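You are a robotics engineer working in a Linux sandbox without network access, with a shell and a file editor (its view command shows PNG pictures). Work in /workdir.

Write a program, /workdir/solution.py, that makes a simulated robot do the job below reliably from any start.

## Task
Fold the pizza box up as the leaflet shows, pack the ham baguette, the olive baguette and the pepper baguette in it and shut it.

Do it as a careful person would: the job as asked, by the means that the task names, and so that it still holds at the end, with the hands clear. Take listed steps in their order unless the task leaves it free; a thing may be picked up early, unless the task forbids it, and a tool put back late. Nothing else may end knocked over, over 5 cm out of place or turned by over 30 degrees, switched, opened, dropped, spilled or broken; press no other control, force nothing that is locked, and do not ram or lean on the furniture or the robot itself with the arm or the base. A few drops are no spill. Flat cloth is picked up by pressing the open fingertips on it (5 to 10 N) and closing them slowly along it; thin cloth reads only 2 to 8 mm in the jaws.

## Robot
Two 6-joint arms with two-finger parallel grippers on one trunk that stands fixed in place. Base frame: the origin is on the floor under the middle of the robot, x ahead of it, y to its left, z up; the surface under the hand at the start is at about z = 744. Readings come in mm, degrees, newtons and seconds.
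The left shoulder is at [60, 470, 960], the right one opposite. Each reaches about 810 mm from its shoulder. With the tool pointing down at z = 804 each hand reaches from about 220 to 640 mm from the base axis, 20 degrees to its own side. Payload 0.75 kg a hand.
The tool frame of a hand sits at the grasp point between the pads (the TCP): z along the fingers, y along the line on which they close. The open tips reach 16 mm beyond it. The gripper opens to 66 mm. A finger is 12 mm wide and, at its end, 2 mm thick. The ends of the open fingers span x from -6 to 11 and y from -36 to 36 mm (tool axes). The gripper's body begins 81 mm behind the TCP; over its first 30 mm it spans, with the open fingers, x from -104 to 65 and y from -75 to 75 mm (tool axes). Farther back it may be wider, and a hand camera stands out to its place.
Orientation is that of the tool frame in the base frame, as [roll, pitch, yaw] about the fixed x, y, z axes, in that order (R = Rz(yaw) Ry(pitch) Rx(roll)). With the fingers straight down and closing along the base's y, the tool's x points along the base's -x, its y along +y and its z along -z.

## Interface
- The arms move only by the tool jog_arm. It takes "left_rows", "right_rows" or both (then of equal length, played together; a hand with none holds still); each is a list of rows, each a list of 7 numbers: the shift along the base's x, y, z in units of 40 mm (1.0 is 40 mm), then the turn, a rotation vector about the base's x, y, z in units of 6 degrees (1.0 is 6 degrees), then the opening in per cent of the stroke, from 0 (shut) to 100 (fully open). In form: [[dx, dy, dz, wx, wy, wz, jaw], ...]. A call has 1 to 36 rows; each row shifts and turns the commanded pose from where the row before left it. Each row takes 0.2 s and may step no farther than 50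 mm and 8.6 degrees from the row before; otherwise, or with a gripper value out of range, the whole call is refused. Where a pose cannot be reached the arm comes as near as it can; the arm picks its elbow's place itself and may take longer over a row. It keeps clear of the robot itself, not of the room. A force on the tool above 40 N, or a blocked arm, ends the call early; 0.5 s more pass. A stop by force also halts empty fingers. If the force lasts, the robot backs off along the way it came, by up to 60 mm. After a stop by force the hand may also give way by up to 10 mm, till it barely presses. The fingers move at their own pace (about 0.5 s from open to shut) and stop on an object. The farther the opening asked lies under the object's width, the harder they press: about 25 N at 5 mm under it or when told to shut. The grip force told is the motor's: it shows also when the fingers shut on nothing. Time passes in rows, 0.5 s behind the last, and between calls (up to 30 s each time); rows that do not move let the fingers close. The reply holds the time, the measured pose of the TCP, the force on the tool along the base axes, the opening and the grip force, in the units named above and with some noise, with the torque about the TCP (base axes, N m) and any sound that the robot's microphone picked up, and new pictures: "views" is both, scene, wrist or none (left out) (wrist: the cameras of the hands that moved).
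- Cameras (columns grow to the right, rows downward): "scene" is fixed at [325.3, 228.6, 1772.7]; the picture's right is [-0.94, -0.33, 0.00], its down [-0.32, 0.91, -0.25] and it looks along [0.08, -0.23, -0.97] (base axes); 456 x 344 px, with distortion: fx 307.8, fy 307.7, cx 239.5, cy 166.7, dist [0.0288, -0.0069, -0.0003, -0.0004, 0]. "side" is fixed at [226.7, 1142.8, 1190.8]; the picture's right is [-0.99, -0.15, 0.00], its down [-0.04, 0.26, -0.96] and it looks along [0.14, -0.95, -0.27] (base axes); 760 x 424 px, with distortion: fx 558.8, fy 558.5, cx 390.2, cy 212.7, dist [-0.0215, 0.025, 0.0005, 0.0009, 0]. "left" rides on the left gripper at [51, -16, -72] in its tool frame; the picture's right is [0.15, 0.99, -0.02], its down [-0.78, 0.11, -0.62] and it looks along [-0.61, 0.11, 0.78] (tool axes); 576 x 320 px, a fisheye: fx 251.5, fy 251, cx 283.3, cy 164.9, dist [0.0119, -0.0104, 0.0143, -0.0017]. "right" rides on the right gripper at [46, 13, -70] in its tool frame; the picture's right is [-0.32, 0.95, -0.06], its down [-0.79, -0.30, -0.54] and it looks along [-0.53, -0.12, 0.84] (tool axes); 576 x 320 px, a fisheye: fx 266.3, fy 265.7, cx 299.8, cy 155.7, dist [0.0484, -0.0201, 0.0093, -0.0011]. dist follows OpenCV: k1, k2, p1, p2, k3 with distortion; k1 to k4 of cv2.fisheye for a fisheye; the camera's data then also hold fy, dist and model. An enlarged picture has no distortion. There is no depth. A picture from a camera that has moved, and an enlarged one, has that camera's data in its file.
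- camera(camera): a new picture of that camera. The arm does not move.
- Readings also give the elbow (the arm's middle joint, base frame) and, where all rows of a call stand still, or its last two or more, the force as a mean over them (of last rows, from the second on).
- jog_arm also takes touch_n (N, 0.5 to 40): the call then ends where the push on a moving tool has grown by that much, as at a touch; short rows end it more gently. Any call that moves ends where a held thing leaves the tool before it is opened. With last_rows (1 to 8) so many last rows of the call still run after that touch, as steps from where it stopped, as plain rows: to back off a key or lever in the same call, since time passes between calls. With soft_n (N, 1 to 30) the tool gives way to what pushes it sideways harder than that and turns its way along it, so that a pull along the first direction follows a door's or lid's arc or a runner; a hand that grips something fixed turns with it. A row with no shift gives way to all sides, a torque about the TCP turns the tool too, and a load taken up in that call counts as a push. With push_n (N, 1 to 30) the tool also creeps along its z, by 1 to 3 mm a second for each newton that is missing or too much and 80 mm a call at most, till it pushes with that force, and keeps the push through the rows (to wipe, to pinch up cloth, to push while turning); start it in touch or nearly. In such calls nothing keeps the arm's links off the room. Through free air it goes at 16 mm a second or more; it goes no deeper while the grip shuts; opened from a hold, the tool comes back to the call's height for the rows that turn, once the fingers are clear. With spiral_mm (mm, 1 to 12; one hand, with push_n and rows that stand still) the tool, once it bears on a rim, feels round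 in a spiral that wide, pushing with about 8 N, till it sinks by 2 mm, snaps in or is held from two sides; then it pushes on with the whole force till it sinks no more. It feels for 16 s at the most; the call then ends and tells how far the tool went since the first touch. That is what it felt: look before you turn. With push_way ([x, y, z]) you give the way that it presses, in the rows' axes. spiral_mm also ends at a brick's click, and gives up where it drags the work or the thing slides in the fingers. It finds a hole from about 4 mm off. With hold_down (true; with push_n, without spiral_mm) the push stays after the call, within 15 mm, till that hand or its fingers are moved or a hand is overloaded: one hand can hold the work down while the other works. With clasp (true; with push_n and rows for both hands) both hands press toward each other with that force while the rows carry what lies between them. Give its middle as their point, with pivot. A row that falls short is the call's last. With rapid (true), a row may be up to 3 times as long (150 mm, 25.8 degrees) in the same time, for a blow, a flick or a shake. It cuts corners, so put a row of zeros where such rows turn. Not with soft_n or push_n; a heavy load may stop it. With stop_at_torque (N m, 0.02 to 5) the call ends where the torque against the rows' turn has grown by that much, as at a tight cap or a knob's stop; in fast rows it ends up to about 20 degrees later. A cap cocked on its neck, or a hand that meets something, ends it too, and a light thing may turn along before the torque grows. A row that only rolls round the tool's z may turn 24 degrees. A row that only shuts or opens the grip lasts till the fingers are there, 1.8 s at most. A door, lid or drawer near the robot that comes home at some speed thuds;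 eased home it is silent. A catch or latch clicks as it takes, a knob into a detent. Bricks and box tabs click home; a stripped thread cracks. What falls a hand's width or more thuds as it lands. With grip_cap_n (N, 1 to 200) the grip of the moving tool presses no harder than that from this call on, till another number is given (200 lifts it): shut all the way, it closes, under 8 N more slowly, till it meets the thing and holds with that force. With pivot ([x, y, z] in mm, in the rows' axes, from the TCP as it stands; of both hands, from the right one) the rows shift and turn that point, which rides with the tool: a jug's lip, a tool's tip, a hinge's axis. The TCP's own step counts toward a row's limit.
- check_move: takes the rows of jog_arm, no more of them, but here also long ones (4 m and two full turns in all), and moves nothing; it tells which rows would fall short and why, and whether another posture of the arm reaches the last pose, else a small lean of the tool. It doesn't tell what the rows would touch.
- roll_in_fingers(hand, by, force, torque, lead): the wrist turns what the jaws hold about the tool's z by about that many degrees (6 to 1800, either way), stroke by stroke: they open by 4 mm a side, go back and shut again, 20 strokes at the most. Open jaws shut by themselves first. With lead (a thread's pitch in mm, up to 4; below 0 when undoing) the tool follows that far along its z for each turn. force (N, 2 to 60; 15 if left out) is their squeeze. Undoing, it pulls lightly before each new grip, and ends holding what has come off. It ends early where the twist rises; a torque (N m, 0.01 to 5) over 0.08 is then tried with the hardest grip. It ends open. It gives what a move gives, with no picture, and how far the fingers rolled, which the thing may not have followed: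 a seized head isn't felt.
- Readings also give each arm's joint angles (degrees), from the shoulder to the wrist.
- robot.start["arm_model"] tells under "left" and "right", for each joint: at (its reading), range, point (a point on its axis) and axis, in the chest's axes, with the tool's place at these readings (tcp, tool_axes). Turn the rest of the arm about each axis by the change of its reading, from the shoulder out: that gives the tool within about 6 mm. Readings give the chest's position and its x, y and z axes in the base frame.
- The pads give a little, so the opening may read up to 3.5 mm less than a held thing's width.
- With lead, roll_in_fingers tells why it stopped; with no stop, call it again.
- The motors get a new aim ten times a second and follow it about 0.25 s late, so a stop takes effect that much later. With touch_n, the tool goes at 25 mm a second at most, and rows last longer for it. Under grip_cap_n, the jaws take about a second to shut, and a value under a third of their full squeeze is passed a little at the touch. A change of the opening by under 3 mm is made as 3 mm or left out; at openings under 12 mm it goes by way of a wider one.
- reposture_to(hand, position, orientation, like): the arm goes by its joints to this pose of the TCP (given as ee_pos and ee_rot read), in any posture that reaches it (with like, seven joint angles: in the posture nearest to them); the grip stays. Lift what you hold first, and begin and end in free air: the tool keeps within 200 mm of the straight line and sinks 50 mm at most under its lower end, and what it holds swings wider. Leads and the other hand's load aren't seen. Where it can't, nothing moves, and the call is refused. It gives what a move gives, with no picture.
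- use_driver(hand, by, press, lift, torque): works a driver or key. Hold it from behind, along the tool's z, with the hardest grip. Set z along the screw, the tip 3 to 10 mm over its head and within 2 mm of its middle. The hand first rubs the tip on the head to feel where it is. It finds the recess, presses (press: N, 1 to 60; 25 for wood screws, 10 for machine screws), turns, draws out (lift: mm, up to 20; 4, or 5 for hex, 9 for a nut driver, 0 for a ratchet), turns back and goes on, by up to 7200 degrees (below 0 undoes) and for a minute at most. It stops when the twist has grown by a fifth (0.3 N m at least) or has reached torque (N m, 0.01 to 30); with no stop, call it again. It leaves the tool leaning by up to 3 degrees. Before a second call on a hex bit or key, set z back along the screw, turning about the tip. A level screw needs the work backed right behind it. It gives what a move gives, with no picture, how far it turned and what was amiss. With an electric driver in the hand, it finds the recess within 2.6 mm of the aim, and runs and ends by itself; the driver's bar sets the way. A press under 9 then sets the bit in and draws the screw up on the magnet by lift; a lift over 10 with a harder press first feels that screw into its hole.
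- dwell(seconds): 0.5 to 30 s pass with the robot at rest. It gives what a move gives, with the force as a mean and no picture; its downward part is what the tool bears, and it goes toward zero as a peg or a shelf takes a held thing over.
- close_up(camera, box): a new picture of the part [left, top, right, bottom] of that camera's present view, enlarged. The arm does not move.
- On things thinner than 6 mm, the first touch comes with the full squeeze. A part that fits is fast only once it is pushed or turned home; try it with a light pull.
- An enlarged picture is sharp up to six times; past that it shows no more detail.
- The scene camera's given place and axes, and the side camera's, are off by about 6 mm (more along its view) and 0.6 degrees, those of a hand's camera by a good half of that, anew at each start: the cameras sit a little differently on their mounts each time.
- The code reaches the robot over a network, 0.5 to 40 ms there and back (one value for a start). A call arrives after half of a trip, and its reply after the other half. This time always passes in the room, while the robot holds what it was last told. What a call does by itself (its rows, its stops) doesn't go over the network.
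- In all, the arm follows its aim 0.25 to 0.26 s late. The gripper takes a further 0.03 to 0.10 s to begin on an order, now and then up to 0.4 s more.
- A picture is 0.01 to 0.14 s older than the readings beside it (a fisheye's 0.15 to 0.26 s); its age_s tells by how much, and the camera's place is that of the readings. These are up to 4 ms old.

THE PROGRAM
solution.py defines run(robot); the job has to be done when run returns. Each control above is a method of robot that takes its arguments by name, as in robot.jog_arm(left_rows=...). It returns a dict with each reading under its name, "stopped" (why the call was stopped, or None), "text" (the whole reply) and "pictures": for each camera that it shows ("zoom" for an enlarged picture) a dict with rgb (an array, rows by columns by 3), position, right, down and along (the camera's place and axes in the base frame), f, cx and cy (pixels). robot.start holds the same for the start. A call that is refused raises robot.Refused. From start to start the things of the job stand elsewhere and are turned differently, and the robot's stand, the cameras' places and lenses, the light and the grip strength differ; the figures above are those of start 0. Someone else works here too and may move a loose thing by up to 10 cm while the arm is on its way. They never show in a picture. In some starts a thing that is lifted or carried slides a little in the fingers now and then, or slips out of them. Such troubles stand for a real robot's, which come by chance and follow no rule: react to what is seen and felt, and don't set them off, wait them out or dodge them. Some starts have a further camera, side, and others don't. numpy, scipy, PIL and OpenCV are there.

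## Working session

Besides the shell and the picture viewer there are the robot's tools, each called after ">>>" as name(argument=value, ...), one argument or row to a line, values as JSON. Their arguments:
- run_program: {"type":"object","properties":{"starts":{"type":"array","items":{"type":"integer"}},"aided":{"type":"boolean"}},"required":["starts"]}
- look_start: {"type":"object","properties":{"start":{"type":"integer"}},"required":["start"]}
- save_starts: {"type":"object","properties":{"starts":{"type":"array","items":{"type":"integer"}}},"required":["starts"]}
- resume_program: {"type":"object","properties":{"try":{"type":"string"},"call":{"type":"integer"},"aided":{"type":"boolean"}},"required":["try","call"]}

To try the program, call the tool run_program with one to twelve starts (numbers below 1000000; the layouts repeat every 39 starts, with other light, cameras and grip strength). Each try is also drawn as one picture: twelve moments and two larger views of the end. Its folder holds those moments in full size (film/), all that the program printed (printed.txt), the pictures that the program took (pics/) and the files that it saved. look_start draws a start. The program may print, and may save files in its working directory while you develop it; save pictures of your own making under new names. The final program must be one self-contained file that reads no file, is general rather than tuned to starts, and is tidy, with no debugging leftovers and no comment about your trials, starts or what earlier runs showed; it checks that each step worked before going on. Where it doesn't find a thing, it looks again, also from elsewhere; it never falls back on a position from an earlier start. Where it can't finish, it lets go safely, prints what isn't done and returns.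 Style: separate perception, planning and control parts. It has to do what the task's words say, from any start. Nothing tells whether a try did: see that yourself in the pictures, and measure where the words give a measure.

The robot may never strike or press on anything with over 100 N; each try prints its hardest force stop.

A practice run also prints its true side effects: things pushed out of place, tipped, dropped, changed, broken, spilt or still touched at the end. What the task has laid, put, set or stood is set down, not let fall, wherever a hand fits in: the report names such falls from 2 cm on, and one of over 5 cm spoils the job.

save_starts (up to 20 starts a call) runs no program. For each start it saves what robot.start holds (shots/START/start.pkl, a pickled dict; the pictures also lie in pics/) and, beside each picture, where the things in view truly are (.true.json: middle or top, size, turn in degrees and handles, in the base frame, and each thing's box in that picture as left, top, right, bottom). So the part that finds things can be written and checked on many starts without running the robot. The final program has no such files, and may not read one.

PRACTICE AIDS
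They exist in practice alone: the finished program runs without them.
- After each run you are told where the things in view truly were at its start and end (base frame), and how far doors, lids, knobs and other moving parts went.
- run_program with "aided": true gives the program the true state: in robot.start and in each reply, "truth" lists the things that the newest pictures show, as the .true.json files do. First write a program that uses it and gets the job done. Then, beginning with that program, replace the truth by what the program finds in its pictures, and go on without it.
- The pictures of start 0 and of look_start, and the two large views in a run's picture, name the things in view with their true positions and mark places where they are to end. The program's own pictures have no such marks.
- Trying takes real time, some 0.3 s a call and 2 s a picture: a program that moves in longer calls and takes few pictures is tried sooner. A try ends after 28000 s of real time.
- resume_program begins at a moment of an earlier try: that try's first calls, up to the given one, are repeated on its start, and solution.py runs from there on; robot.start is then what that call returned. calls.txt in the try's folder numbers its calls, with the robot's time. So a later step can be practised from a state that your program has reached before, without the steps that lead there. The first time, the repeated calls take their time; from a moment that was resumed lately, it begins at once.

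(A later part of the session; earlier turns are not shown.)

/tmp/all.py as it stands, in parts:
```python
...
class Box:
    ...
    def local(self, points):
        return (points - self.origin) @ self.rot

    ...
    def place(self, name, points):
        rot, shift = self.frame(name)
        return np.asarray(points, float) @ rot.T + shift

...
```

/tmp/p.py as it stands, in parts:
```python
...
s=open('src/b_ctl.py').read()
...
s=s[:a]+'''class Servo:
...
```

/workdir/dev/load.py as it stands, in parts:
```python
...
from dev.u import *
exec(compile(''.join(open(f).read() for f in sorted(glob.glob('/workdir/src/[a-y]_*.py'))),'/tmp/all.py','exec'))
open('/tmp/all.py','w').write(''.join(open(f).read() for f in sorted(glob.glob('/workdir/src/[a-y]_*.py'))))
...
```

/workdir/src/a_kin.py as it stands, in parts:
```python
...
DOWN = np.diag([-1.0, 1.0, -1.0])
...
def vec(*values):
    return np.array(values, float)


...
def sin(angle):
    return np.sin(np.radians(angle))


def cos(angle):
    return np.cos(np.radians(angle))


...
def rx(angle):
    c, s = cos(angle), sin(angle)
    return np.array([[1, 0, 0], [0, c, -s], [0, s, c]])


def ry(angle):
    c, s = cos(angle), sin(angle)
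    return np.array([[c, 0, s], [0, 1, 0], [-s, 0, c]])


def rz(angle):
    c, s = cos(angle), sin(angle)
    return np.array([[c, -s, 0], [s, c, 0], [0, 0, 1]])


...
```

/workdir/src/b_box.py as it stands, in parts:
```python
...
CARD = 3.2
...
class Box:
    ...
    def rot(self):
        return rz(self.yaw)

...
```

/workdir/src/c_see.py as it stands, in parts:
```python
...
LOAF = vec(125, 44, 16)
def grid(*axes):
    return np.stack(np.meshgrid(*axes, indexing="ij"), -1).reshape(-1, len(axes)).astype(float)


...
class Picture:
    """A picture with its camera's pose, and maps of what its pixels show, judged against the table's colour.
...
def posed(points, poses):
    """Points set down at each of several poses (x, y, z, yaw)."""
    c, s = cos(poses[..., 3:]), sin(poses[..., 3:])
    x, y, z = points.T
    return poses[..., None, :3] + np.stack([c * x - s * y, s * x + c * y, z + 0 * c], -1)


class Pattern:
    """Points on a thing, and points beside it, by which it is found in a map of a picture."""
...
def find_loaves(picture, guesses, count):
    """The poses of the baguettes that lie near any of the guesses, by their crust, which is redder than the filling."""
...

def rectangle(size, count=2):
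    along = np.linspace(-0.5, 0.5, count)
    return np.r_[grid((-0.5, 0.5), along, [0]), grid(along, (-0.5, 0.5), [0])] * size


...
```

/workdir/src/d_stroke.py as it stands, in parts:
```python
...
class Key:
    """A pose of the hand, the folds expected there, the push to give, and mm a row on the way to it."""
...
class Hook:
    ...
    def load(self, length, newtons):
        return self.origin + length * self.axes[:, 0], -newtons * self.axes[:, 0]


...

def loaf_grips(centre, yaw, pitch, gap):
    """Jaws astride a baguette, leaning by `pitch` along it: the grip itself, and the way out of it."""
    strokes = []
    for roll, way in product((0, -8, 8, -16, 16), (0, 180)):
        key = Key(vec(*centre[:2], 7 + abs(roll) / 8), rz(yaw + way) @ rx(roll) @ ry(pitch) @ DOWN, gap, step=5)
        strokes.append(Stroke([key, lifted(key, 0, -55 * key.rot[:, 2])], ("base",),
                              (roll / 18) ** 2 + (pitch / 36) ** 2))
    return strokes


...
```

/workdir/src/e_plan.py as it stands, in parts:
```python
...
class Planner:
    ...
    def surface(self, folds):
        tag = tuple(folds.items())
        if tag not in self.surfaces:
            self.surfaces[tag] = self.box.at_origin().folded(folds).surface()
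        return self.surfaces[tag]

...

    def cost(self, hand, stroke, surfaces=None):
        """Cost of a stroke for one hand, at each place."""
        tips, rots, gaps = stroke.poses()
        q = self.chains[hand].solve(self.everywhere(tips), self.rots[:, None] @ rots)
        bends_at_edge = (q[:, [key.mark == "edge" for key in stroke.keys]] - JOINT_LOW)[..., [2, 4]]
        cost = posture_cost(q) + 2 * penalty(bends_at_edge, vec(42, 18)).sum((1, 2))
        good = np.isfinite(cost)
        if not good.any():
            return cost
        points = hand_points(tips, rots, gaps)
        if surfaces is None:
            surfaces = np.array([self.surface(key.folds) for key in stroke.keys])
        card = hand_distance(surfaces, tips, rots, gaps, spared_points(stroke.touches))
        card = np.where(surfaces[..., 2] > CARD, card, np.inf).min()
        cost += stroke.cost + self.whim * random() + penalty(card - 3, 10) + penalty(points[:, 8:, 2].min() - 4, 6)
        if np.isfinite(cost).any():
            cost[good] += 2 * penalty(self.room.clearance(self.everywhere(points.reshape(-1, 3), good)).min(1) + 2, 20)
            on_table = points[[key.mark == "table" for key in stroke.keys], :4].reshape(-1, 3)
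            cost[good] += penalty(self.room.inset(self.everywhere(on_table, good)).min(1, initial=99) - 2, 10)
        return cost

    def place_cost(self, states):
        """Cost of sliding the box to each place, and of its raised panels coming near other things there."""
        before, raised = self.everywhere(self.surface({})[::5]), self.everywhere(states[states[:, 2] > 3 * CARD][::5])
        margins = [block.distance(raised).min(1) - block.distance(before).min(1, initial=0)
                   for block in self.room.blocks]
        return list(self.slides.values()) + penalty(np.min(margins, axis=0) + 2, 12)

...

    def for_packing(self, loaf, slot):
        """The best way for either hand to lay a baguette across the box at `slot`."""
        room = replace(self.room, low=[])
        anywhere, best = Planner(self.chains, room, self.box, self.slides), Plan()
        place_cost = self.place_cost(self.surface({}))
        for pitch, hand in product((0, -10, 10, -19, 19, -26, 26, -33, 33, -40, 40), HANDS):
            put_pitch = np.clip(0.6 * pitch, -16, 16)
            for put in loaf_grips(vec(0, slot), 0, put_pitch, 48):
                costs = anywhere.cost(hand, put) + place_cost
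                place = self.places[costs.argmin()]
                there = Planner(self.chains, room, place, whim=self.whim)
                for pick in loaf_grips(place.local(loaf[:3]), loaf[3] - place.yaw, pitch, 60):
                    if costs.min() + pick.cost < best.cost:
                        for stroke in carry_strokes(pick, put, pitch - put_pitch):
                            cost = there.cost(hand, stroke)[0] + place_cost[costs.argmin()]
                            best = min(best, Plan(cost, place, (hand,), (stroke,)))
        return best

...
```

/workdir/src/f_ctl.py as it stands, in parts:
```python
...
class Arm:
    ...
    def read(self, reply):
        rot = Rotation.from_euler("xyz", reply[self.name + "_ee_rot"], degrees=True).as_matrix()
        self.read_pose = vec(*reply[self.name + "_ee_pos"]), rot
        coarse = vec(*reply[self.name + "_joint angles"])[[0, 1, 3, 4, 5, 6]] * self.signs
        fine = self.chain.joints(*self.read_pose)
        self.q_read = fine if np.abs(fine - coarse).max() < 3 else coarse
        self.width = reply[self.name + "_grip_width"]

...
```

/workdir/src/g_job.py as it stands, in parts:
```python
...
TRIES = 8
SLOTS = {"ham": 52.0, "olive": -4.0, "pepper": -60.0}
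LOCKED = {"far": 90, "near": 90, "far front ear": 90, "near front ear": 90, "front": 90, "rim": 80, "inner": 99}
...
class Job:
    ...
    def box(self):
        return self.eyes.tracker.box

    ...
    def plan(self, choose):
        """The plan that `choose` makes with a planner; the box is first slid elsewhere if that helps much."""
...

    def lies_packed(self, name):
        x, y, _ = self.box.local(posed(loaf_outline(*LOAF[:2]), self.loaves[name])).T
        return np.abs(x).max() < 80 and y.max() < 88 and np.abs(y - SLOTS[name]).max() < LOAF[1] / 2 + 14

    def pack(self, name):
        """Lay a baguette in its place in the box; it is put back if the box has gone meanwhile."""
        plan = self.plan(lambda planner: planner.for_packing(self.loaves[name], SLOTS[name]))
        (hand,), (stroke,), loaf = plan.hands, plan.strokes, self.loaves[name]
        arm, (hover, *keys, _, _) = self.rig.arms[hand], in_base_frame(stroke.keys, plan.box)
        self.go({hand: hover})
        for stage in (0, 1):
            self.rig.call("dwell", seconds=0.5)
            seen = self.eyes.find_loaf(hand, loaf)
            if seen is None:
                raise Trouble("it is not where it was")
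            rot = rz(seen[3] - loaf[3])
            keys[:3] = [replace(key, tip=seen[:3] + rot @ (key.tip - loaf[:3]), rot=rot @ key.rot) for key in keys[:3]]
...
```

View /tmp/ends.png

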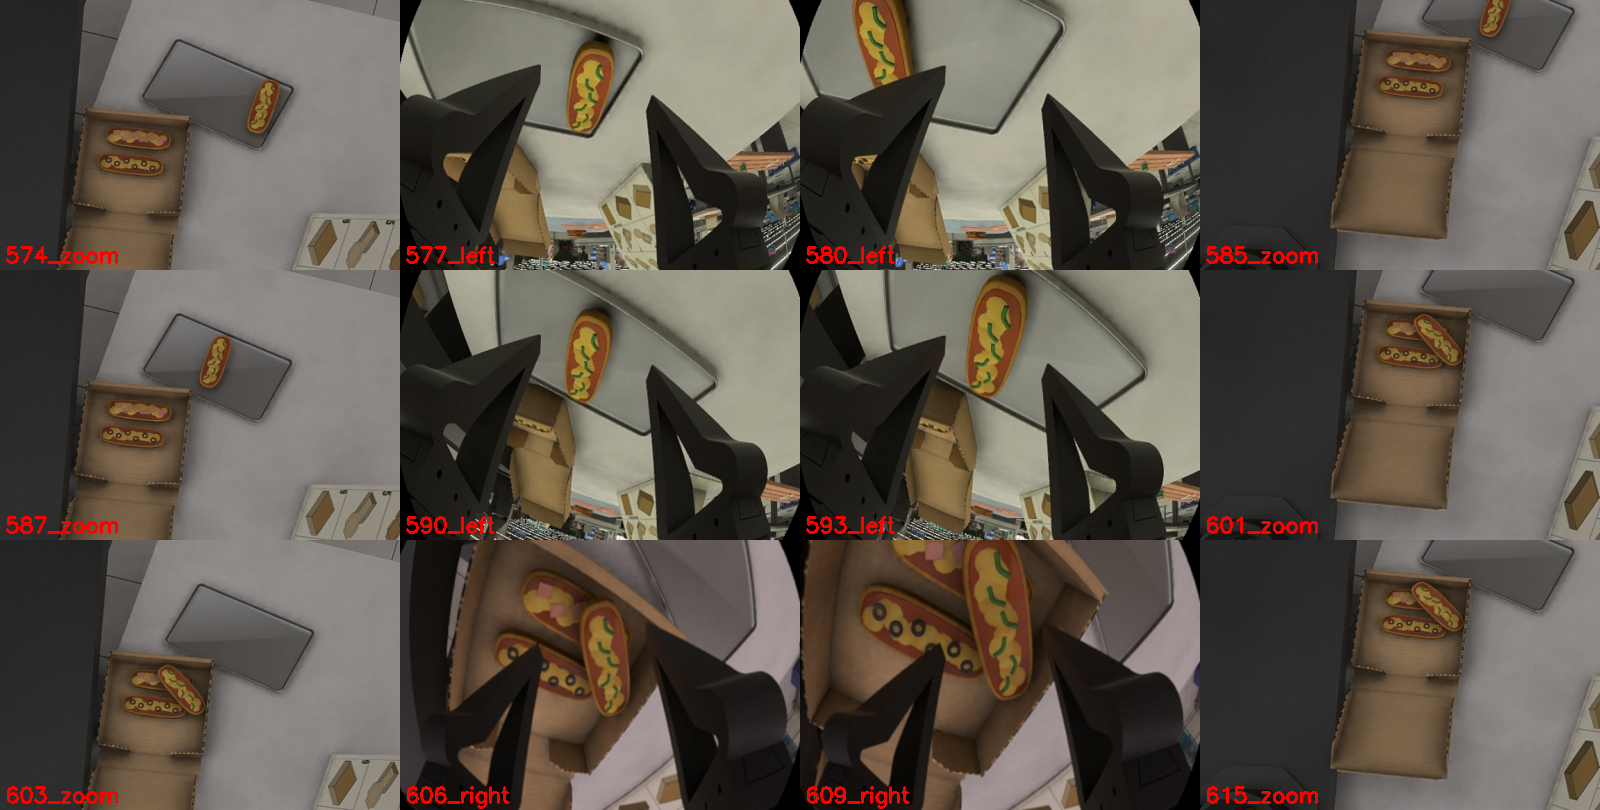

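```bash
cd /workdir && cp -r src old/src_v10 && python3 - <<'E'
def sub(p,a,b):
    p='/workdir/src/'+p; s=open(p).read(); assert s.count(a)==1,(p,a); open(p,'w').write(s.replace(a,b))
sub('c_see.py','''def rectangle(size, count=2):''','''def loaf_top(loaf):
    return posed(grid(range(-52, 53, 8), (-12, 0, 12), [8]), loaf)


def settled(loaf, eye, things):
    """Pose and slope of a baguette that was found from `eye` as if it lay flat, but may rest on some of the points."""
    slopes, floor, pose = np.arange(-42, 43, 3), loaf[2] - LOAF[2] + CARD, loaf
    for _ in range(3):
        x, y, z = ((things - vec(*pose[:2], floor)) @ rz(loaf[3])).T
        under = (np.abs(x) < 54) & (np.abs(y) < 12) & (z < 55)
        rises = (np.r_[z[under], 0, 0] - np.outer(sin(slopes) / cos(slopes), np.r_[x[under], -54, 54])).max(1)
        pose = loaf + vec(*(eye - loaf[:3]), 0) * rises.min() / (eye[2] - loaf[2])
    return pose, slopes[rises.argmin()]


def rectangle(size, count=2):''')
sub('d_stroke.py','''def loaf_grips(centre, yaw, pitch, gap):
''','''def grip_spot(middle, axes, things):
    """A place near a baguette's middle at which both fingertips come down clear of the points round it."""
    shifts, high = grid(range(-21, 22, 7), range(-6, 7, 3), [0]), things[things[:, 2] > middle[2] - 9]
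    tips = middle + (shifts[:, None] + grid((-6, 0, 6), (-31, 31), [0])).reshape(-1, 3) @ axes.T
    room = cdist(tips[:, :2], high[:, :2]).reshape(len(shifts), -1).min(1, initial=14)
    return middle + axes @ shifts[(room - np.abs(shifts) @ (0.2, 0.4, 0)).argmax()]


def loaf_grips(spot, axes, pitch, gap):
''')
sub('d_stroke.py','''Key(vec(*centre[:2], 7 + abs(roll) / 8), rz(yaw + way) @ rx(roll) @ ry(pitch) @ DOWN, gap, step=5)''',
 '''Key(spot - (9 - abs(roll) / 8) * axes[:, 2], axes @ rz(way) @ rx(roll) @ ry(pitch) @ DOWN, gap, step=5)''')
sub('e_plan.py','''    def cost(self, hand, stroke, surfaces=None):
        """Cost of a stroke for one hand, at each place."""''','''    def cost(self, hand, stroke, surfaces=None, brush=0.0):
        """Cost of a stroke for one hand, at each place; it may `brush` the box by so many mm."""''')
sub('e_plan.py','''card, np.inf).min()
''','''card, np.inf).min() + brush
''')
sub('e_plan.py','''    def for_packing(self, loaf, slot):
        """The best way for either hand to lay a baguette across the box at `slot`."""
        room = replace(self.room, low=[])
''','''    def for_packing(self, loaf, slope, things, slot, brush):
        """The best way for either hand to take a baguette from among things and lay it across the box at `slot`."""
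        room, axes = replace(self.room, low=[]), rz(loaf[3]) @ ry(-slope)
''')
sub('e_plan.py','''        place_cost = self.place_cost(self.surface({}))
''','''        place_cost, spot = self.place_cost(self.surface({})), grip_spot(loaf[:3], axes, things)
''')
sub('e_plan.py','loaf_grips(vec(0, slot), 0, put_pitch, 48)','loaf_grips(vec(0, slot, LOAF[2]), np.eye(3), put_pitch, 48)')
sub('e_plan.py','loaf_grips(place.local(loaf[:3]), loaf[3] - place.yaw, pitch, 60)','loaf_grips(place.local(spot), place.rot.T @ axes, pitch, 60)')
sub('e_plan.py','there.cost(hand, stroke)[0]','there.cost(hand, stroke, brush=brush)[0]')
sub('g_job.py','SLOTS = {"ham": 52.0, "olive": -4.0, "pepper": -60.0}','SLOTS = {"ham": -60.0, "olive": -5.0, "pepper": 52.0}  # from the back, so that none is carried over another')
sub('g_job.py','''    def lies_packed(self, name):
''','''    def lie_of(self, name):
        """A baguette's pose and slope, and points on the things that it may lie on or against."""
        others = [loaf_top(loaf) for other, loaf in self.loaves.items() if other != name]
        things = np.concatenate([self.box.surface(), *others])
        return *settled(self.loaves[name], self.eyes.overview.position, things), things

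    def lies_packed(self, name):
        """Whether a baguette has been set down, and is seen in its place."""
''')
sub('g_job.py','''        return np.abs(x).max() < 80 and y.max() < 88 and np.abs(y - SLOTS[name]).max() < LOAF[1] / 2 + 14
''','''        return (name in self.packed and np.abs(x).max() < 80 and y.max() < 88
                and np.abs(y - SLOTS[name]).max() < LOAF[1] / 2 + 14)
''')
sub('g_job.py','''planner.for_packing(self.loaves[name], SLOTS[name]))
        (hand,), (stroke,), loaf = plan.hands, plan.strokes, self.loaves[name]
''','''planner.for_packing(*self.lie_of(name), SLOTS[name], self.brush))
        (hand,), (stroke,), (loaf, _, _) = plan.hands, plan.strokes, self.lie_of(name)
''')
E
awk 'length>120{print FILENAME": "FNR}' src/*.py; grep -n -E "RESUME|UNTIL" dev/dbg.py | cut -c1-220; grep -H "packing the ham" runs/06[56]*/out.txt | grep == | sed 's/runs.//;s/.out.txt:==//;s/ packing.*//' | tr '\n' ';'; cat > dev/t310.py <<'E'
import json,glob
for f in ['603_zoom']+[p.split('/')[-1][:-4] for p in sorted(glob.glob('/workdir/runs/070_start310/pics/6[12]*.png'))][1:6]:
    d=json.load(open(f'/workdir/runs/070_start310/pics/{f}.json')); d['rgb']=cv2.imread(f'/workdir/runs/070_start310/pics/{f}.png')[...,::-1]
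    p=Picture(d); g=grid(range(200,450,12),range(-200,50,12),[745.4+16],range(0,180,15))
    _f=Pattern.find; out=[]
    def ff(self,*a):
        r=_f(self,*a); out.append((r[0][[0,1,3]].round().tolist(),round(float(r[1]),2))); return r
    Pattern.find=ff; find_loaves(p,g,4); Pattern.find=_f; print(f,out)
E
./py dev/t310.py
```

```text
4:UNTIL='?';LOG=[];EXTRA={};OUT=open('out.txt','w')
64:RESUME=None
68:    if RESUME is None: return _init(self,robot)
69:    robot.start.setdefault('arm_model',RESUME['arm_model']); _init(self,robot); LOG.extend([None]*RESUME['n']); TF.update(RESUME['TF']); EXTRA.update(RESUME['extra']); self._c=RESUME['cams']
71:        s=RESUME['st'][h]; a.q_aim,a.sense,a.sent,a.gap,a.servo.mean,a.servo.cov,a.zero_error=[s[k] for k in('q_aim','sense','sent','gap','mean','cov','zero')]; a.push=s.get('push',np.zeros(3))
95:    if RESUME: robot.start['pictures']=RESUME['cams']
97:    if RESUME:
98:        s=pickle.loads(RESUME['job']); e=self.eyes; e.colours,e.mounts=s['colours'],s['mounts']; e.tracker=Tracker(self.rig.chains,np.zeros(4)); e.tracker.mean,e.tracker.cov,e.tracker.locked=(*s['tr'],LOCKED)[:3]; e.t
065_start159 454;065_start161 466;065_start163 454;065_start165 479;065_start166 446;065_start167 455;065_start169 458;065_start170 460;065_start172 475;065_start174 474;065_start175 424;065_start187 474;066_start215 466;066_start217 500;066_start219 499;066_start220 438;066_start221 436;066_start222 478;066_start223 491;066_start227 525;066_start228 460;066_start229 539;066_start230 487;066_start232 540;Traceback (most recent call last):
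  File "/workdir/dev/t310.py", line 3, in <module>
    d=json.load(open(f'/workdir/runs/070_start310/pics/{f}.json')); d['rgb']=cv2.imread(f'/workdir/runs/070_start310/pics/{f}.png')[...,::-1]
                                                                             ^^^
NameError: name 'cv2' is not defined
```

```bash
cd /workdir && ls && ls src dev && wc -l src/* && cat final mk py && md5sum solution.py old/final_1.py && diff -r src old/src_v10
```

```text
__pycache__
dev
dry
dryall
final
last
mk
mont.py
old
part
pics
py
runs
shots
show
solution.py
src
start0
sum
dev:
accept.py
backs.py
catches.py
dbg.py
dry.py
e1.py
e10.py
e11.py
e12.py
e13.py
e14.py
e15.py
e16.py
e17.py
e18.py
e19.py
e2.py
e20.py
e21.py
e3.py
e4.py
e5.py
e6.py
e7.py
e8.py
e9.py
ed.py
endm.py
ends.py
errs.py
ff.py
fit0.py
fit1.py
foldtest.py
forces.py
kin0.py
lib0.py
load.py
loaflib.py
loafset.pkl
loafset.py
meet.py
meet2.py
moved.py
pinch.py
pinch2.py
rec.py
res.py
rolls.py
rolls2.py
rolls3.py
rooms.pkl
rt.py
shape.py
sides.py
sides2.py
slip.py
stop.py
t310.py
tabs.py
top.py
top2.py
tr.py
u.py
why.py

src:
a_kin.py
b_box.py
c_see.py
d_stroke.py
e_plan.py
f_ctl.py
g_job.py
   195 src/a_kin.py
   134 src/b_box.py
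   604 src/c_see.py
   413 src/d_stroke.py
   313 src/e_plan.py
   251 src/f_ctl.py
   387 src/g_job.py
  2297 total
#!/bin/bash
cd /workdir; python3 - <<'P'
import glob
open('solution.py','w').write("\n\n\n".join(open(f).read().strip("\n") for f in sorted(glob.glob('src/[a-y]_*.py')))+"\n")
P
python3 -m py_compile solution.py; awk 'length>120{print "long: "FNR}' solution.py; wc -l solution.py
#!/bin/bash
cd /workdir; cat src/[a-y]_*.py dev/dbg.py > solution.py
[ -n "$RES" ] && python3 dev/res.py $RES >> solution.py
cat "$@" >> solution.py; python3 -m py_compile solution.py
#!/bin/bash
rm -f /tmp/m.png
PYTHONPATH=/workdir:/workdir/dev:$PYTHONPATH exec python3 "$@"
1a3b07580ad75fcd3ec060034093a842  solution.py
1a3b07580ad75fcd3ec060034093a842  old/final_1.py
diff -r src/c_see.py old/src_v10/c_see.py
209,223d208
< def loaf_top(loaf):
<     return posed(grid(range(-52, 53, 8), (-12, 0, 12), [8]), loaf)
< 
< 
< def settled(loaf, eye, things):
<     """Pose and slope of a baguette that was found from `eye` as if it lay flat, but may rest on some of the points."""
<     slopes, floor, pose = np.arange(-42, 43, 3), loaf[2] - LOAF[2] + CARD, loaf
<     for _ in range(3):
<         x, y, z = ((things - vec(*pose[:2], floor)) @ rz(loaf[3])).T
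<         under = (np.abs(x) < 54) & (np.abs(y) < 12) & (z < 55)
<         rises = (np.r_[z[under], 0, 0] - np.outer(sin(slopes) / cos(slopes), np.r_[x[under], -54, 54])).max(1)
<         pose = loaf + vec(*(eye - loaf[:3]), 0) * rises.min() / (eye[2] - loaf[2])
<     return pose, slopes[rises.argmin()]
< 
< 
diff -r src/d_stroke.py old/src_v10/d_stroke.py
379,387c379
< def grip_spot(middle, axes, things):
<     """A place near a baguette's middle at which both fingertips come down clear of the points round it."""
<     shifts, high = grid(range(-21, 22, 7), range(-6, 7, 3), [0]), things[things[:, 2] > middle[2] - 9]
<     tips = middle + (shifts[:, None] + grid((-6, 0, 6), (-31, 31), [0])).reshape(-1, 3) @ axes.T
<     room = cdist(tips[:, :2], high[:, :2]).reshape(len(shifts), -1).min(1, initial=14)
<     return middle + axes @ shifts[(room - np.abs(shifts) @ (0.2, 0.4, 0)).argmax()]
< 
< 
< def loaf_grips(spot, axes, pitch, gap):
---
> def loaf_grips(centre, yaw, pitch, gap):
391c383
<         key = Key(spot - (9 - abs(roll) / 8) * axes[:, 2], axes @ rz(way) @ rx(roll) @ ry(pitch) @ DOWN, gap, step=5)
---
>         key = Key(vec(*centre[:2], 7 + abs(roll) / 8), rz(yaw + way) @ rx(roll) @ ry(pitch) @ DOWN, gap, step=5)
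diff -r src/e_plan.py old/src_v10/e_plan.py
81,82c81,82
<     def cost(self, hand, stroke, surfaces=None, brush=0.0):
<         """Cost of a stroke for one hand, at each place; it may `brush` the box by so many mm."""
---
>     def cost(self, hand, stroke, surfaces=None):
>         """Cost of a stroke for one hand, at each place."""
94c94
<         card = np.where(surfaces[..., 2] > CARD, card, np.inf).min() + brush
---
>         card = np.where(surfaces[..., 2] > CARD, card, np.inf).min()
155,157c155,157
<     def for_packing(self, loaf, slope, things, slot, brush):
<         """The best way for either hand to take a baguette from among things and lay it across the box at `slot`."""
<         room, axes = replace(self.room, low=[]), rz(loaf[3]) @ ry(-slope)
---
>     def for_packing(self, loaf, slot):
>         """The best way for either hand to lay a baguette across the box at `slot`."""
>         room = replace(self.room, low=[])
159c159
<         place_cost, spot = self.place_cost(self.surface({})), grip_spot(loaf[:3], axes, things)
---
>         place_cost = self.place_cost(self.surface({}))
162c162
<             for put in loaf_grips(vec(0, slot, LOAF[2]), np.eye(3), put_pitch, 48):
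---
>             for put in loaf_grips(vec(0, slot), 0, put_pitch, 48):
166c166
<                 for pick in loaf_grips(place.local(spot), place.rot.T @ axes, pitch, 60):
---
>                 for pick in loaf_grips(place.local(loaf[:3]), loaf[3] - place.yaw, pitch, 60):
169c169
<                             cost = there.cost(hand, stroke, brush=brush)[0] + place_cost[costs.argmin()]
---
>                             cost = there.cost(hand, stroke)[0] + place_cost[costs.argmin()]
diff -r src/g_job.py old/src_v10/g_job.py
10c10
< SLOTS = {"ham": -60.0, "olive": -5.0, "pepper": 52.0}  # from the back, so that none is carried over another
---
> SLOTS = {"ham": 52.0, "olive": -4.0, "pepper": -60.0}
251,256d250
<     def lie_of(self, name):
<         """A baguette's pose and slope, and points on the things that it may lie on or against."""
<         others = [loaf_top(loaf) for other, loaf in self.loaves.items() if other != name]
<         things = np.concatenate([self.box.surface(), *others])
<         return *settled(self.loaves[name], self.eyes.overview.position, things), things
< 
258d251
<         """Whether a baguette has been set down, and is seen in its place."""
260,261c253
<         return (name in self.packed and np.abs(x).max() < 80 and y.max() < 88
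<                 and np.abs(y - SLOTS[name]).max() < LOAF[1] / 2 + 14)
---
>         return np.abs(x).max() < 80 and y.max() < 88 and np.abs(y - SLOTS[name]).max() < LOAF[1] / 2 + 14
265,266c257,258
<         plan = self.plan(lambda planner: planner.for_packing(*self.lie_of(name), SLOTS[name], self.brush))
<         (hand,), (stroke,), (loaf, _, _) = plan.hands, plan.strokes, self.lie_of(name)
---
>         plan = self.plan(lambda planner: planner.for_packing(self.loaves[name], SLOTS[name]))
>         (hand,), (stroke,), loaf = plan.hands, plan.strokes, self.loaves[name]
```

```bash
cd /workdir && sed -n 95,330p src/c_see.py
```

```text
    drops, offsets = (one + other) / 2, offsets[6:-6]
    valid = ((sample(inside, lines[:, :-12]) > 0.5) & (sample(outside, lines[:, 12:]) > 0.5)
             & (np.minimum(one, other) > np.maximum(least, 0.6 * drops)) & (np.abs(offsets) <= np.c_[reach]))
    peaks = (valid * drops * (1 - 0.5 * np.abs(offsets) / np.c_[reach])).argmax(1)
    weights = np.maximum(drops, 0) ** 4 * (np.abs(offsets - offsets[peaks, None]) <= 2) + 1e-12
    return np.where(valid.any(1), weights @ offsets / weights.sum(1), np.nan)


def finger_edges():
    """Points, tangents and outward normals of the open fingers' outline, as the hand's camera sees it."""
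    edges = np.array([[(13.5, 45.1, -24), (8.5, 35.2, 0), (1, 0, 0)], [(8.5, 33, 0.8), (-1.7, 33, 0.8), (0, 0, 1)],
                      [(-1.7, 33, 0), (-6, 33, -24), (-1, 0, 0)]])
    return np.array([(a + t * (b - a), unit(b - a), out) for a, b, out in np.r_[edges, edges * (1, -1, 1)]
                     for t in np.linspace(0.2, 0.8, 7)]).transpose(1, 0, 2)


def camera_mount(picture, tip, rot):
    """Place and axes of a hand's camera in the tool's axes, set right by the fingertips; and whether they showed."""
    points, tangents, outwards = finger_edges() @ rot.T
    shift, dark = np.zeros(3), ramp(picture.red, 0.45, 0.35)
    for reach in (28, 20, 12, 6, 3, 3):
        pixels, normals, rates = picture.across(tip + shift + points, tangents, outwards)
        offsets = find_steps(-picture.red, dark, 1 - dark, pixels, normals, reach, 0.08)
        weights = np.nan_to_num(1 / (1 + (2 * offsets / reach) ** 2))
        shift += np.linalg.solve(rates.T * weights @ rates + np.eye(3) / 9,
                                 rates.T @ (weights * np.nan_to_num(offsets)) - shift / 9)
    return ((picture.position - tip - shift) @ rot, rot.T @ picture.axes), weights.mean() > 0.6


def posed(points, poses):
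    """Points set down at each of several poses (x, y, z, yaw)."""
    c, s = cos(poses[..., 3:]), sin(poses[..., 3:])
    x, y, z = points.T
    return poses[..., None, :3] + np.stack([c * x - s * y, s * x + c * y, z + 0 * c], -1)


class Pattern:
    """Points on a thing, and points beside it, by which it is found in a map of a picture."""

    def __init__(self, inside, outside):
        self.points = np.r_[inside, outside]
        self.weights = np.r_[np.full(len(inside), 1 / len(inside)), np.full(len(outside), -1 / len(outside))]

    def score(self, picture, image, poses):
        return np.concatenate([sample(image, picture.project(posed(self.points, part))) @ self.weights
                               for part in np.array_split(poses, len(poses) // 2000 + 1)])

    def find(self, picture, image, poses, step, swing):
        """The best pose, and its score, from first guesses that lie `step` mm and `swing` degrees apart."""
        moves = grid(*[(-1, 0, 1)] * 2, [0], (-1, 0, 1))
        scale = picture.scale(poses[:, :3].mean(0))
        for level in range(6):
            scores = self.score(picture, cv2.GaussianBlur(image, (0, 0), scale * max(step / 2, 3)), poses)
            best = poses[np.argsort(-scores)[:24 >> level or 1]]
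            step, swing = step / 2, swing / 2
            poses = (best[:, None] + moves * (step, step, 0, swing)).reshape(-1, 4)
        return best[0], scores.max()


def around(centre, reach, step, yaws):
    offsets = np.arange(-reach, reach + 1, step)
    return np.r_[centre, 0] + grid(offsets, offsets, [0], yaws)


def find_leaflet(picture, image, height):
    """The leaflet's pose, by its three rows of drawings and the paper between them."""
    def on_sheet(places):
        return np.array([(x, rise * cos(60) - LEAFLET[1] / 2, rise * sin(60)) for x, rise in places])

    drawings = [*product((-153, -50, 48, 150), (140, 225)), *product((-160, -130, -45, -5, 110, 144), (45, 62))]
    paper = [*product((-195, -101, 0, 99, 195), (100, 182, 270)), *product((-90, 50, 72, 180, 198), (25, 50, 75))]
    guesses = grid(range(460, 1000, 16), range(-640, 640, 16), [height], range(-138, -41, 8))
    return Pattern(on_sheet(drawings), on_sheet(paper)).find(picture, image, guesses, 16, 8)


def loaf_outline(length, width):
    """Points round a baguette."""
    angles, straight = np.arange(15, 360, 30), (length - width) / 2
    ends = np.c_[np.sign(cos(angles)) * straight + width / 2 * cos(angles), width / 2 * sin(angles), 0 * angles]
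    return np.r_[ends, grid(np.linspace(-0.8, 0.8, 7) * straight, (-width / 2, width / 2), [0])]


def find_loaves(picture, guesses, count):
    """The poses of the baguettes that lie near any of the guesses, by their crust, which is redder than the filling."""
    crust, filling = loaf_outline(108, 30) + 2 * UP, grid(range(-36, 37, 9), (-3, 3), [4])
    pattern = Pattern(crust, np.r_[loaf_outline(138, 54) + 2 * UP, filling])
    reds = sample(picture.redness, picture.project(posed(crust, guesses[::len(guesses) // 500 + 1])))
    image, loaves = ramp(picture.redness, 0.5, np.percentile(np.r_[reds[reds > 0.6], 0.72], 90)), []
    while len(loaves) < count:
        pose, score = pattern.find(picture, image, guesses, 12, 15)
        if score < 0.2:
            break
        loaves.append(pose)
        paint(image, picture.project(posed(loaf_outline(134, 50), pose)), 0)
    return loaves


def name_loaves(picture, loaves):
    """Tell three baguettes apart: ham is the least yellow, and pepper greener than olive."""
    tops = picture.project(posed(grid(range(-45, 46, 2), range(-10, 11, 2), [7]), np.array(loaves)))
    red, green, blue = (sample(channel, tops) for channel in (picture.red, picture.green, picture.blue))
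    ham = np.percentile(green / blue, 25, axis=1).argmin()
    olive, pepper = sorted({0, 1, 2} - {ham}, key=lambda i: np.percentile(green[i] / red[i] * green[i], 25))
    return {"ham": loaves[ham], "olive": loaves[olive], "pepper": loaves[pepper]}


def follow_loaves(loaves, expected):
    """Tell baguettes apart by where they were last, allowing that one has been moved."""
    def strain(order):
        return sum(np.linalg.norm(loaf[:2] - place[:2]) ** 0.5 for loaf, place in zip(order, expected.values()))

    return dict(zip(expected, min(permutations(loaves), key=strain)))


def loaf_top(loaf):
    return posed(grid(range(-52, 53, 8), (-12, 0, 12), [8]), loaf)


def settled(loaf, eye, things):
    """Pose and slope of a baguette that was found from `eye` as if it lay flat, but may rest on some of the points."""
    slopes, floor, pose = np.arange(-42, 43, 3), loaf[2] - LOAF[2] + CARD, loaf
    for _ in range(3):
        x, y, z = ((things - vec(*pose[:2], floor)) @ rz(loaf[3])).T
        under = (np.abs(x) < 54) & (np.abs(y) < 12) & (z < 55)
        rises = (np.r_[z[under], 0, 0] - np.outer(sin(slopes) / cos(slopes), np.r_[x[under], -54, 54])).max(1)
        pose = loaf + vec(*(eye - loaf[:3]), 0) * rises.min() / (eye[2] - loaf[2])
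    return pose, slopes[rises.argmin()]


def rectangle(size, count=2):
    along = np.linspace(-0.5, 0.5, count)
    return np.r_[grid((-0.5, 0.5), along, [0]), grid(along, (-0.5, 0.5), [0])] * size


def find_tray(picture, centre):
    """The pose and size of the tray that lies about `centre`, by its rim, which is darker than the table."""
    def best(guesses, sizes, swing):
        finds = [(*Pattern(rectangle(size - 6, 16), rectangle(size + 14, 16))
                  .find(picture, image, guesses, 8, swing), size) for size in sizes]
        return max(finds, key=lambda find: find[1])[::2]

    brightest = cv2.dilate(np.minimum(picture.red, 1.1), np.ones([2 * int(9 * picture.scale(centre)) + 3] * 2))
    image, parts = ramp(picture.red / brightest, 0.9, 0.6) * (brightest > 0.5), np.linspace(0.9, 1.1, 6)
    pose, _ = best(around(centre, 104, 8, range(-90, 90, 6)), np.outer(parts, TRAY), 6)
    return best(around(pose[:3], 24, 8, pose[3] + vec(-3, 0, 3)), grid(parts, parts, [1]) * TRAY, 3)


# ======================================================================================
# Perception: the box's pose and folds, and the errors of cameras and arms
# ======================================================================================


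def lineage(name):
    return [name, *lineage(PANELS[name][0])] if PANELS[name][0] else []


def slab_planes(outline):
    normals = np.cross(unit(np.roll(outline, -1, 0) - outline), UP)
    planes = np.r_[np.c_[normals, (normals * outline).sum(1)], [(0, 0, 1, CARD / 2), (0, 0, -1, CARD / 2)]]
    return np.resize(planes, (9, 4))


PANEL_NAMES = list(PANELS)
STRIPS = {"front": ("rim", "inner"), "back": ("lid",)}
SLABS = np.array([slab_planes(panel[3]) for panel in PANELS.values()])
MOVED_BY = np.array([[other in lineage(name) for other in PANELS] for name in PANELS])
EDGES = np.concatenate([np.insert(np.hstack(outline_points(panel[3], 7)), 6, i, axis=1)
                        for i, panel in enumerate(PANELS.values())])


def moved_with(names):
    """Which panels move when the named creases do."""
    return MOVED_BY[:, [PANEL_NAMES.index(name) for name in names]].any(1)


class Contour:
    """Points on the edges of the box's panels that are in sight from `eye`."""

    def __init__(self, box, eye, panels=None):
        rots, shifts = (np.array(parts) for parts in zip(*map(box.frame, PANELS)))
        self.normals = SLABS[..., :3] @ rots.transpose(0, 2, 1)
        self.heights = SLABS[..., 3] + (self.normals @ (shifts - eye)[..., None])[..., 0]
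        edges = EDGES if panels is None else EDGES[panels[EDGES[:, 6].astype(int)]]
        panel = edges[:, 6].astype(int)
        points, outwards = ((rots[panel] @ edges[:, i:i + 3, None])[..., 0] for i in (0, 3))
        faces, rays = rots[panel, :, 2], points + shifts[panel] - eye
        rays += CARD / 2 * faces * np.sign((rays * faces).sum(1) * -(rays * outwards).sum(1))[:, None]
        tangents = np.cross(faces, outwards)
        aside = unit(np.cross(tangents, rays))
        aside *= np.sign((aside * outwards).sum(1))[:, None]
        lengths = np.linalg.norm(rays, axis=1)
        near, far = (self.hits(unit(rays + np.c_[room] * aside)) for room in (0.5, 1.5 + lengths / 200))
        depth = np.minimum(near, far)
        turned = np.abs((faces * rots[depth.argmin(1), :, 2]).sum(1)) < cos(25)
        seen = (near.min(1) > lengths - 3) & (turned | (depth.min(1) > lengths + 12))
        self.points, self.tangents, self.outwards = (v[seen] for v in (eye + rays, tangents, aside))
        self.panel, self.against_table = panel[seen], np.isinf(depth.min(1))[seen]

    def hits(self, rays):
        """How far each ray goes till it meets each panel."""
        slopes = (rays @ self.normals.reshape(-1, 3).T).reshape(len(rays), -1, 9) + 1e-12
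        lengths = self.heights / slopes
        enter, leave = np.where(slopes < 0, lengths, 0).max(2), np.where(slopes > 0, lengths, np.inf).min(2)
        return np.where(enter < leave, enter, np.inf)


def box_pattern(box, picture):
    contour = Contour(box, picture.position)
    return Pattern(*(box.local(contour.points + room * contour.outwards)[contour.against_table][::2]
                     for room in (-7, 7)))


def fold_evidence(box, pictures, name):
    """How well a panel, and those that hang on it, match the edges in the pictures."""
    total = 0.0
    for picture in pictures:
        contour = Contour(box, picture.position, MOVED_BY[:, PANEL_NAMES.index(name)])
        pixels, normals, _ = picture.across(contour.points, contour.tangents, contour.outwards)
        (x, y), (straight, slanted, known) = normals.T, (sample(part, pixels) for part in picture.grain)
        inside, outside = (picture.project(contour.points + room * contour.outwards) for room in (-2.5, 4))
        wrong = sample(picture.clear, inside) + contour.against_table * sample(picture.tan, outside)
        spacing = np.linalg.norm(picture.project(contour.points + 7 * contour.tangents) - pixels, axis=1)
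        total += np.minimum(spacing / 5, 1) @ (straight * (x * x - y * y) + slanted * 2 * x * y
                                               - 0.15 * known - 0.3 * wrong)
    return total


def find_fold(box, pictures, name, spans):
    """A crease's angle within its span, and by how much that matches better than clearly different ones.

    A wall can only be told together with the strip that hangs on it, so that strip's angles are given too.
    The strip stays bent far only while it holds its wall upright.
    """
    strip = STRIPS.get(name, ())
    names, columns = (name, *strip), [0] + [1] * len(strip)
```

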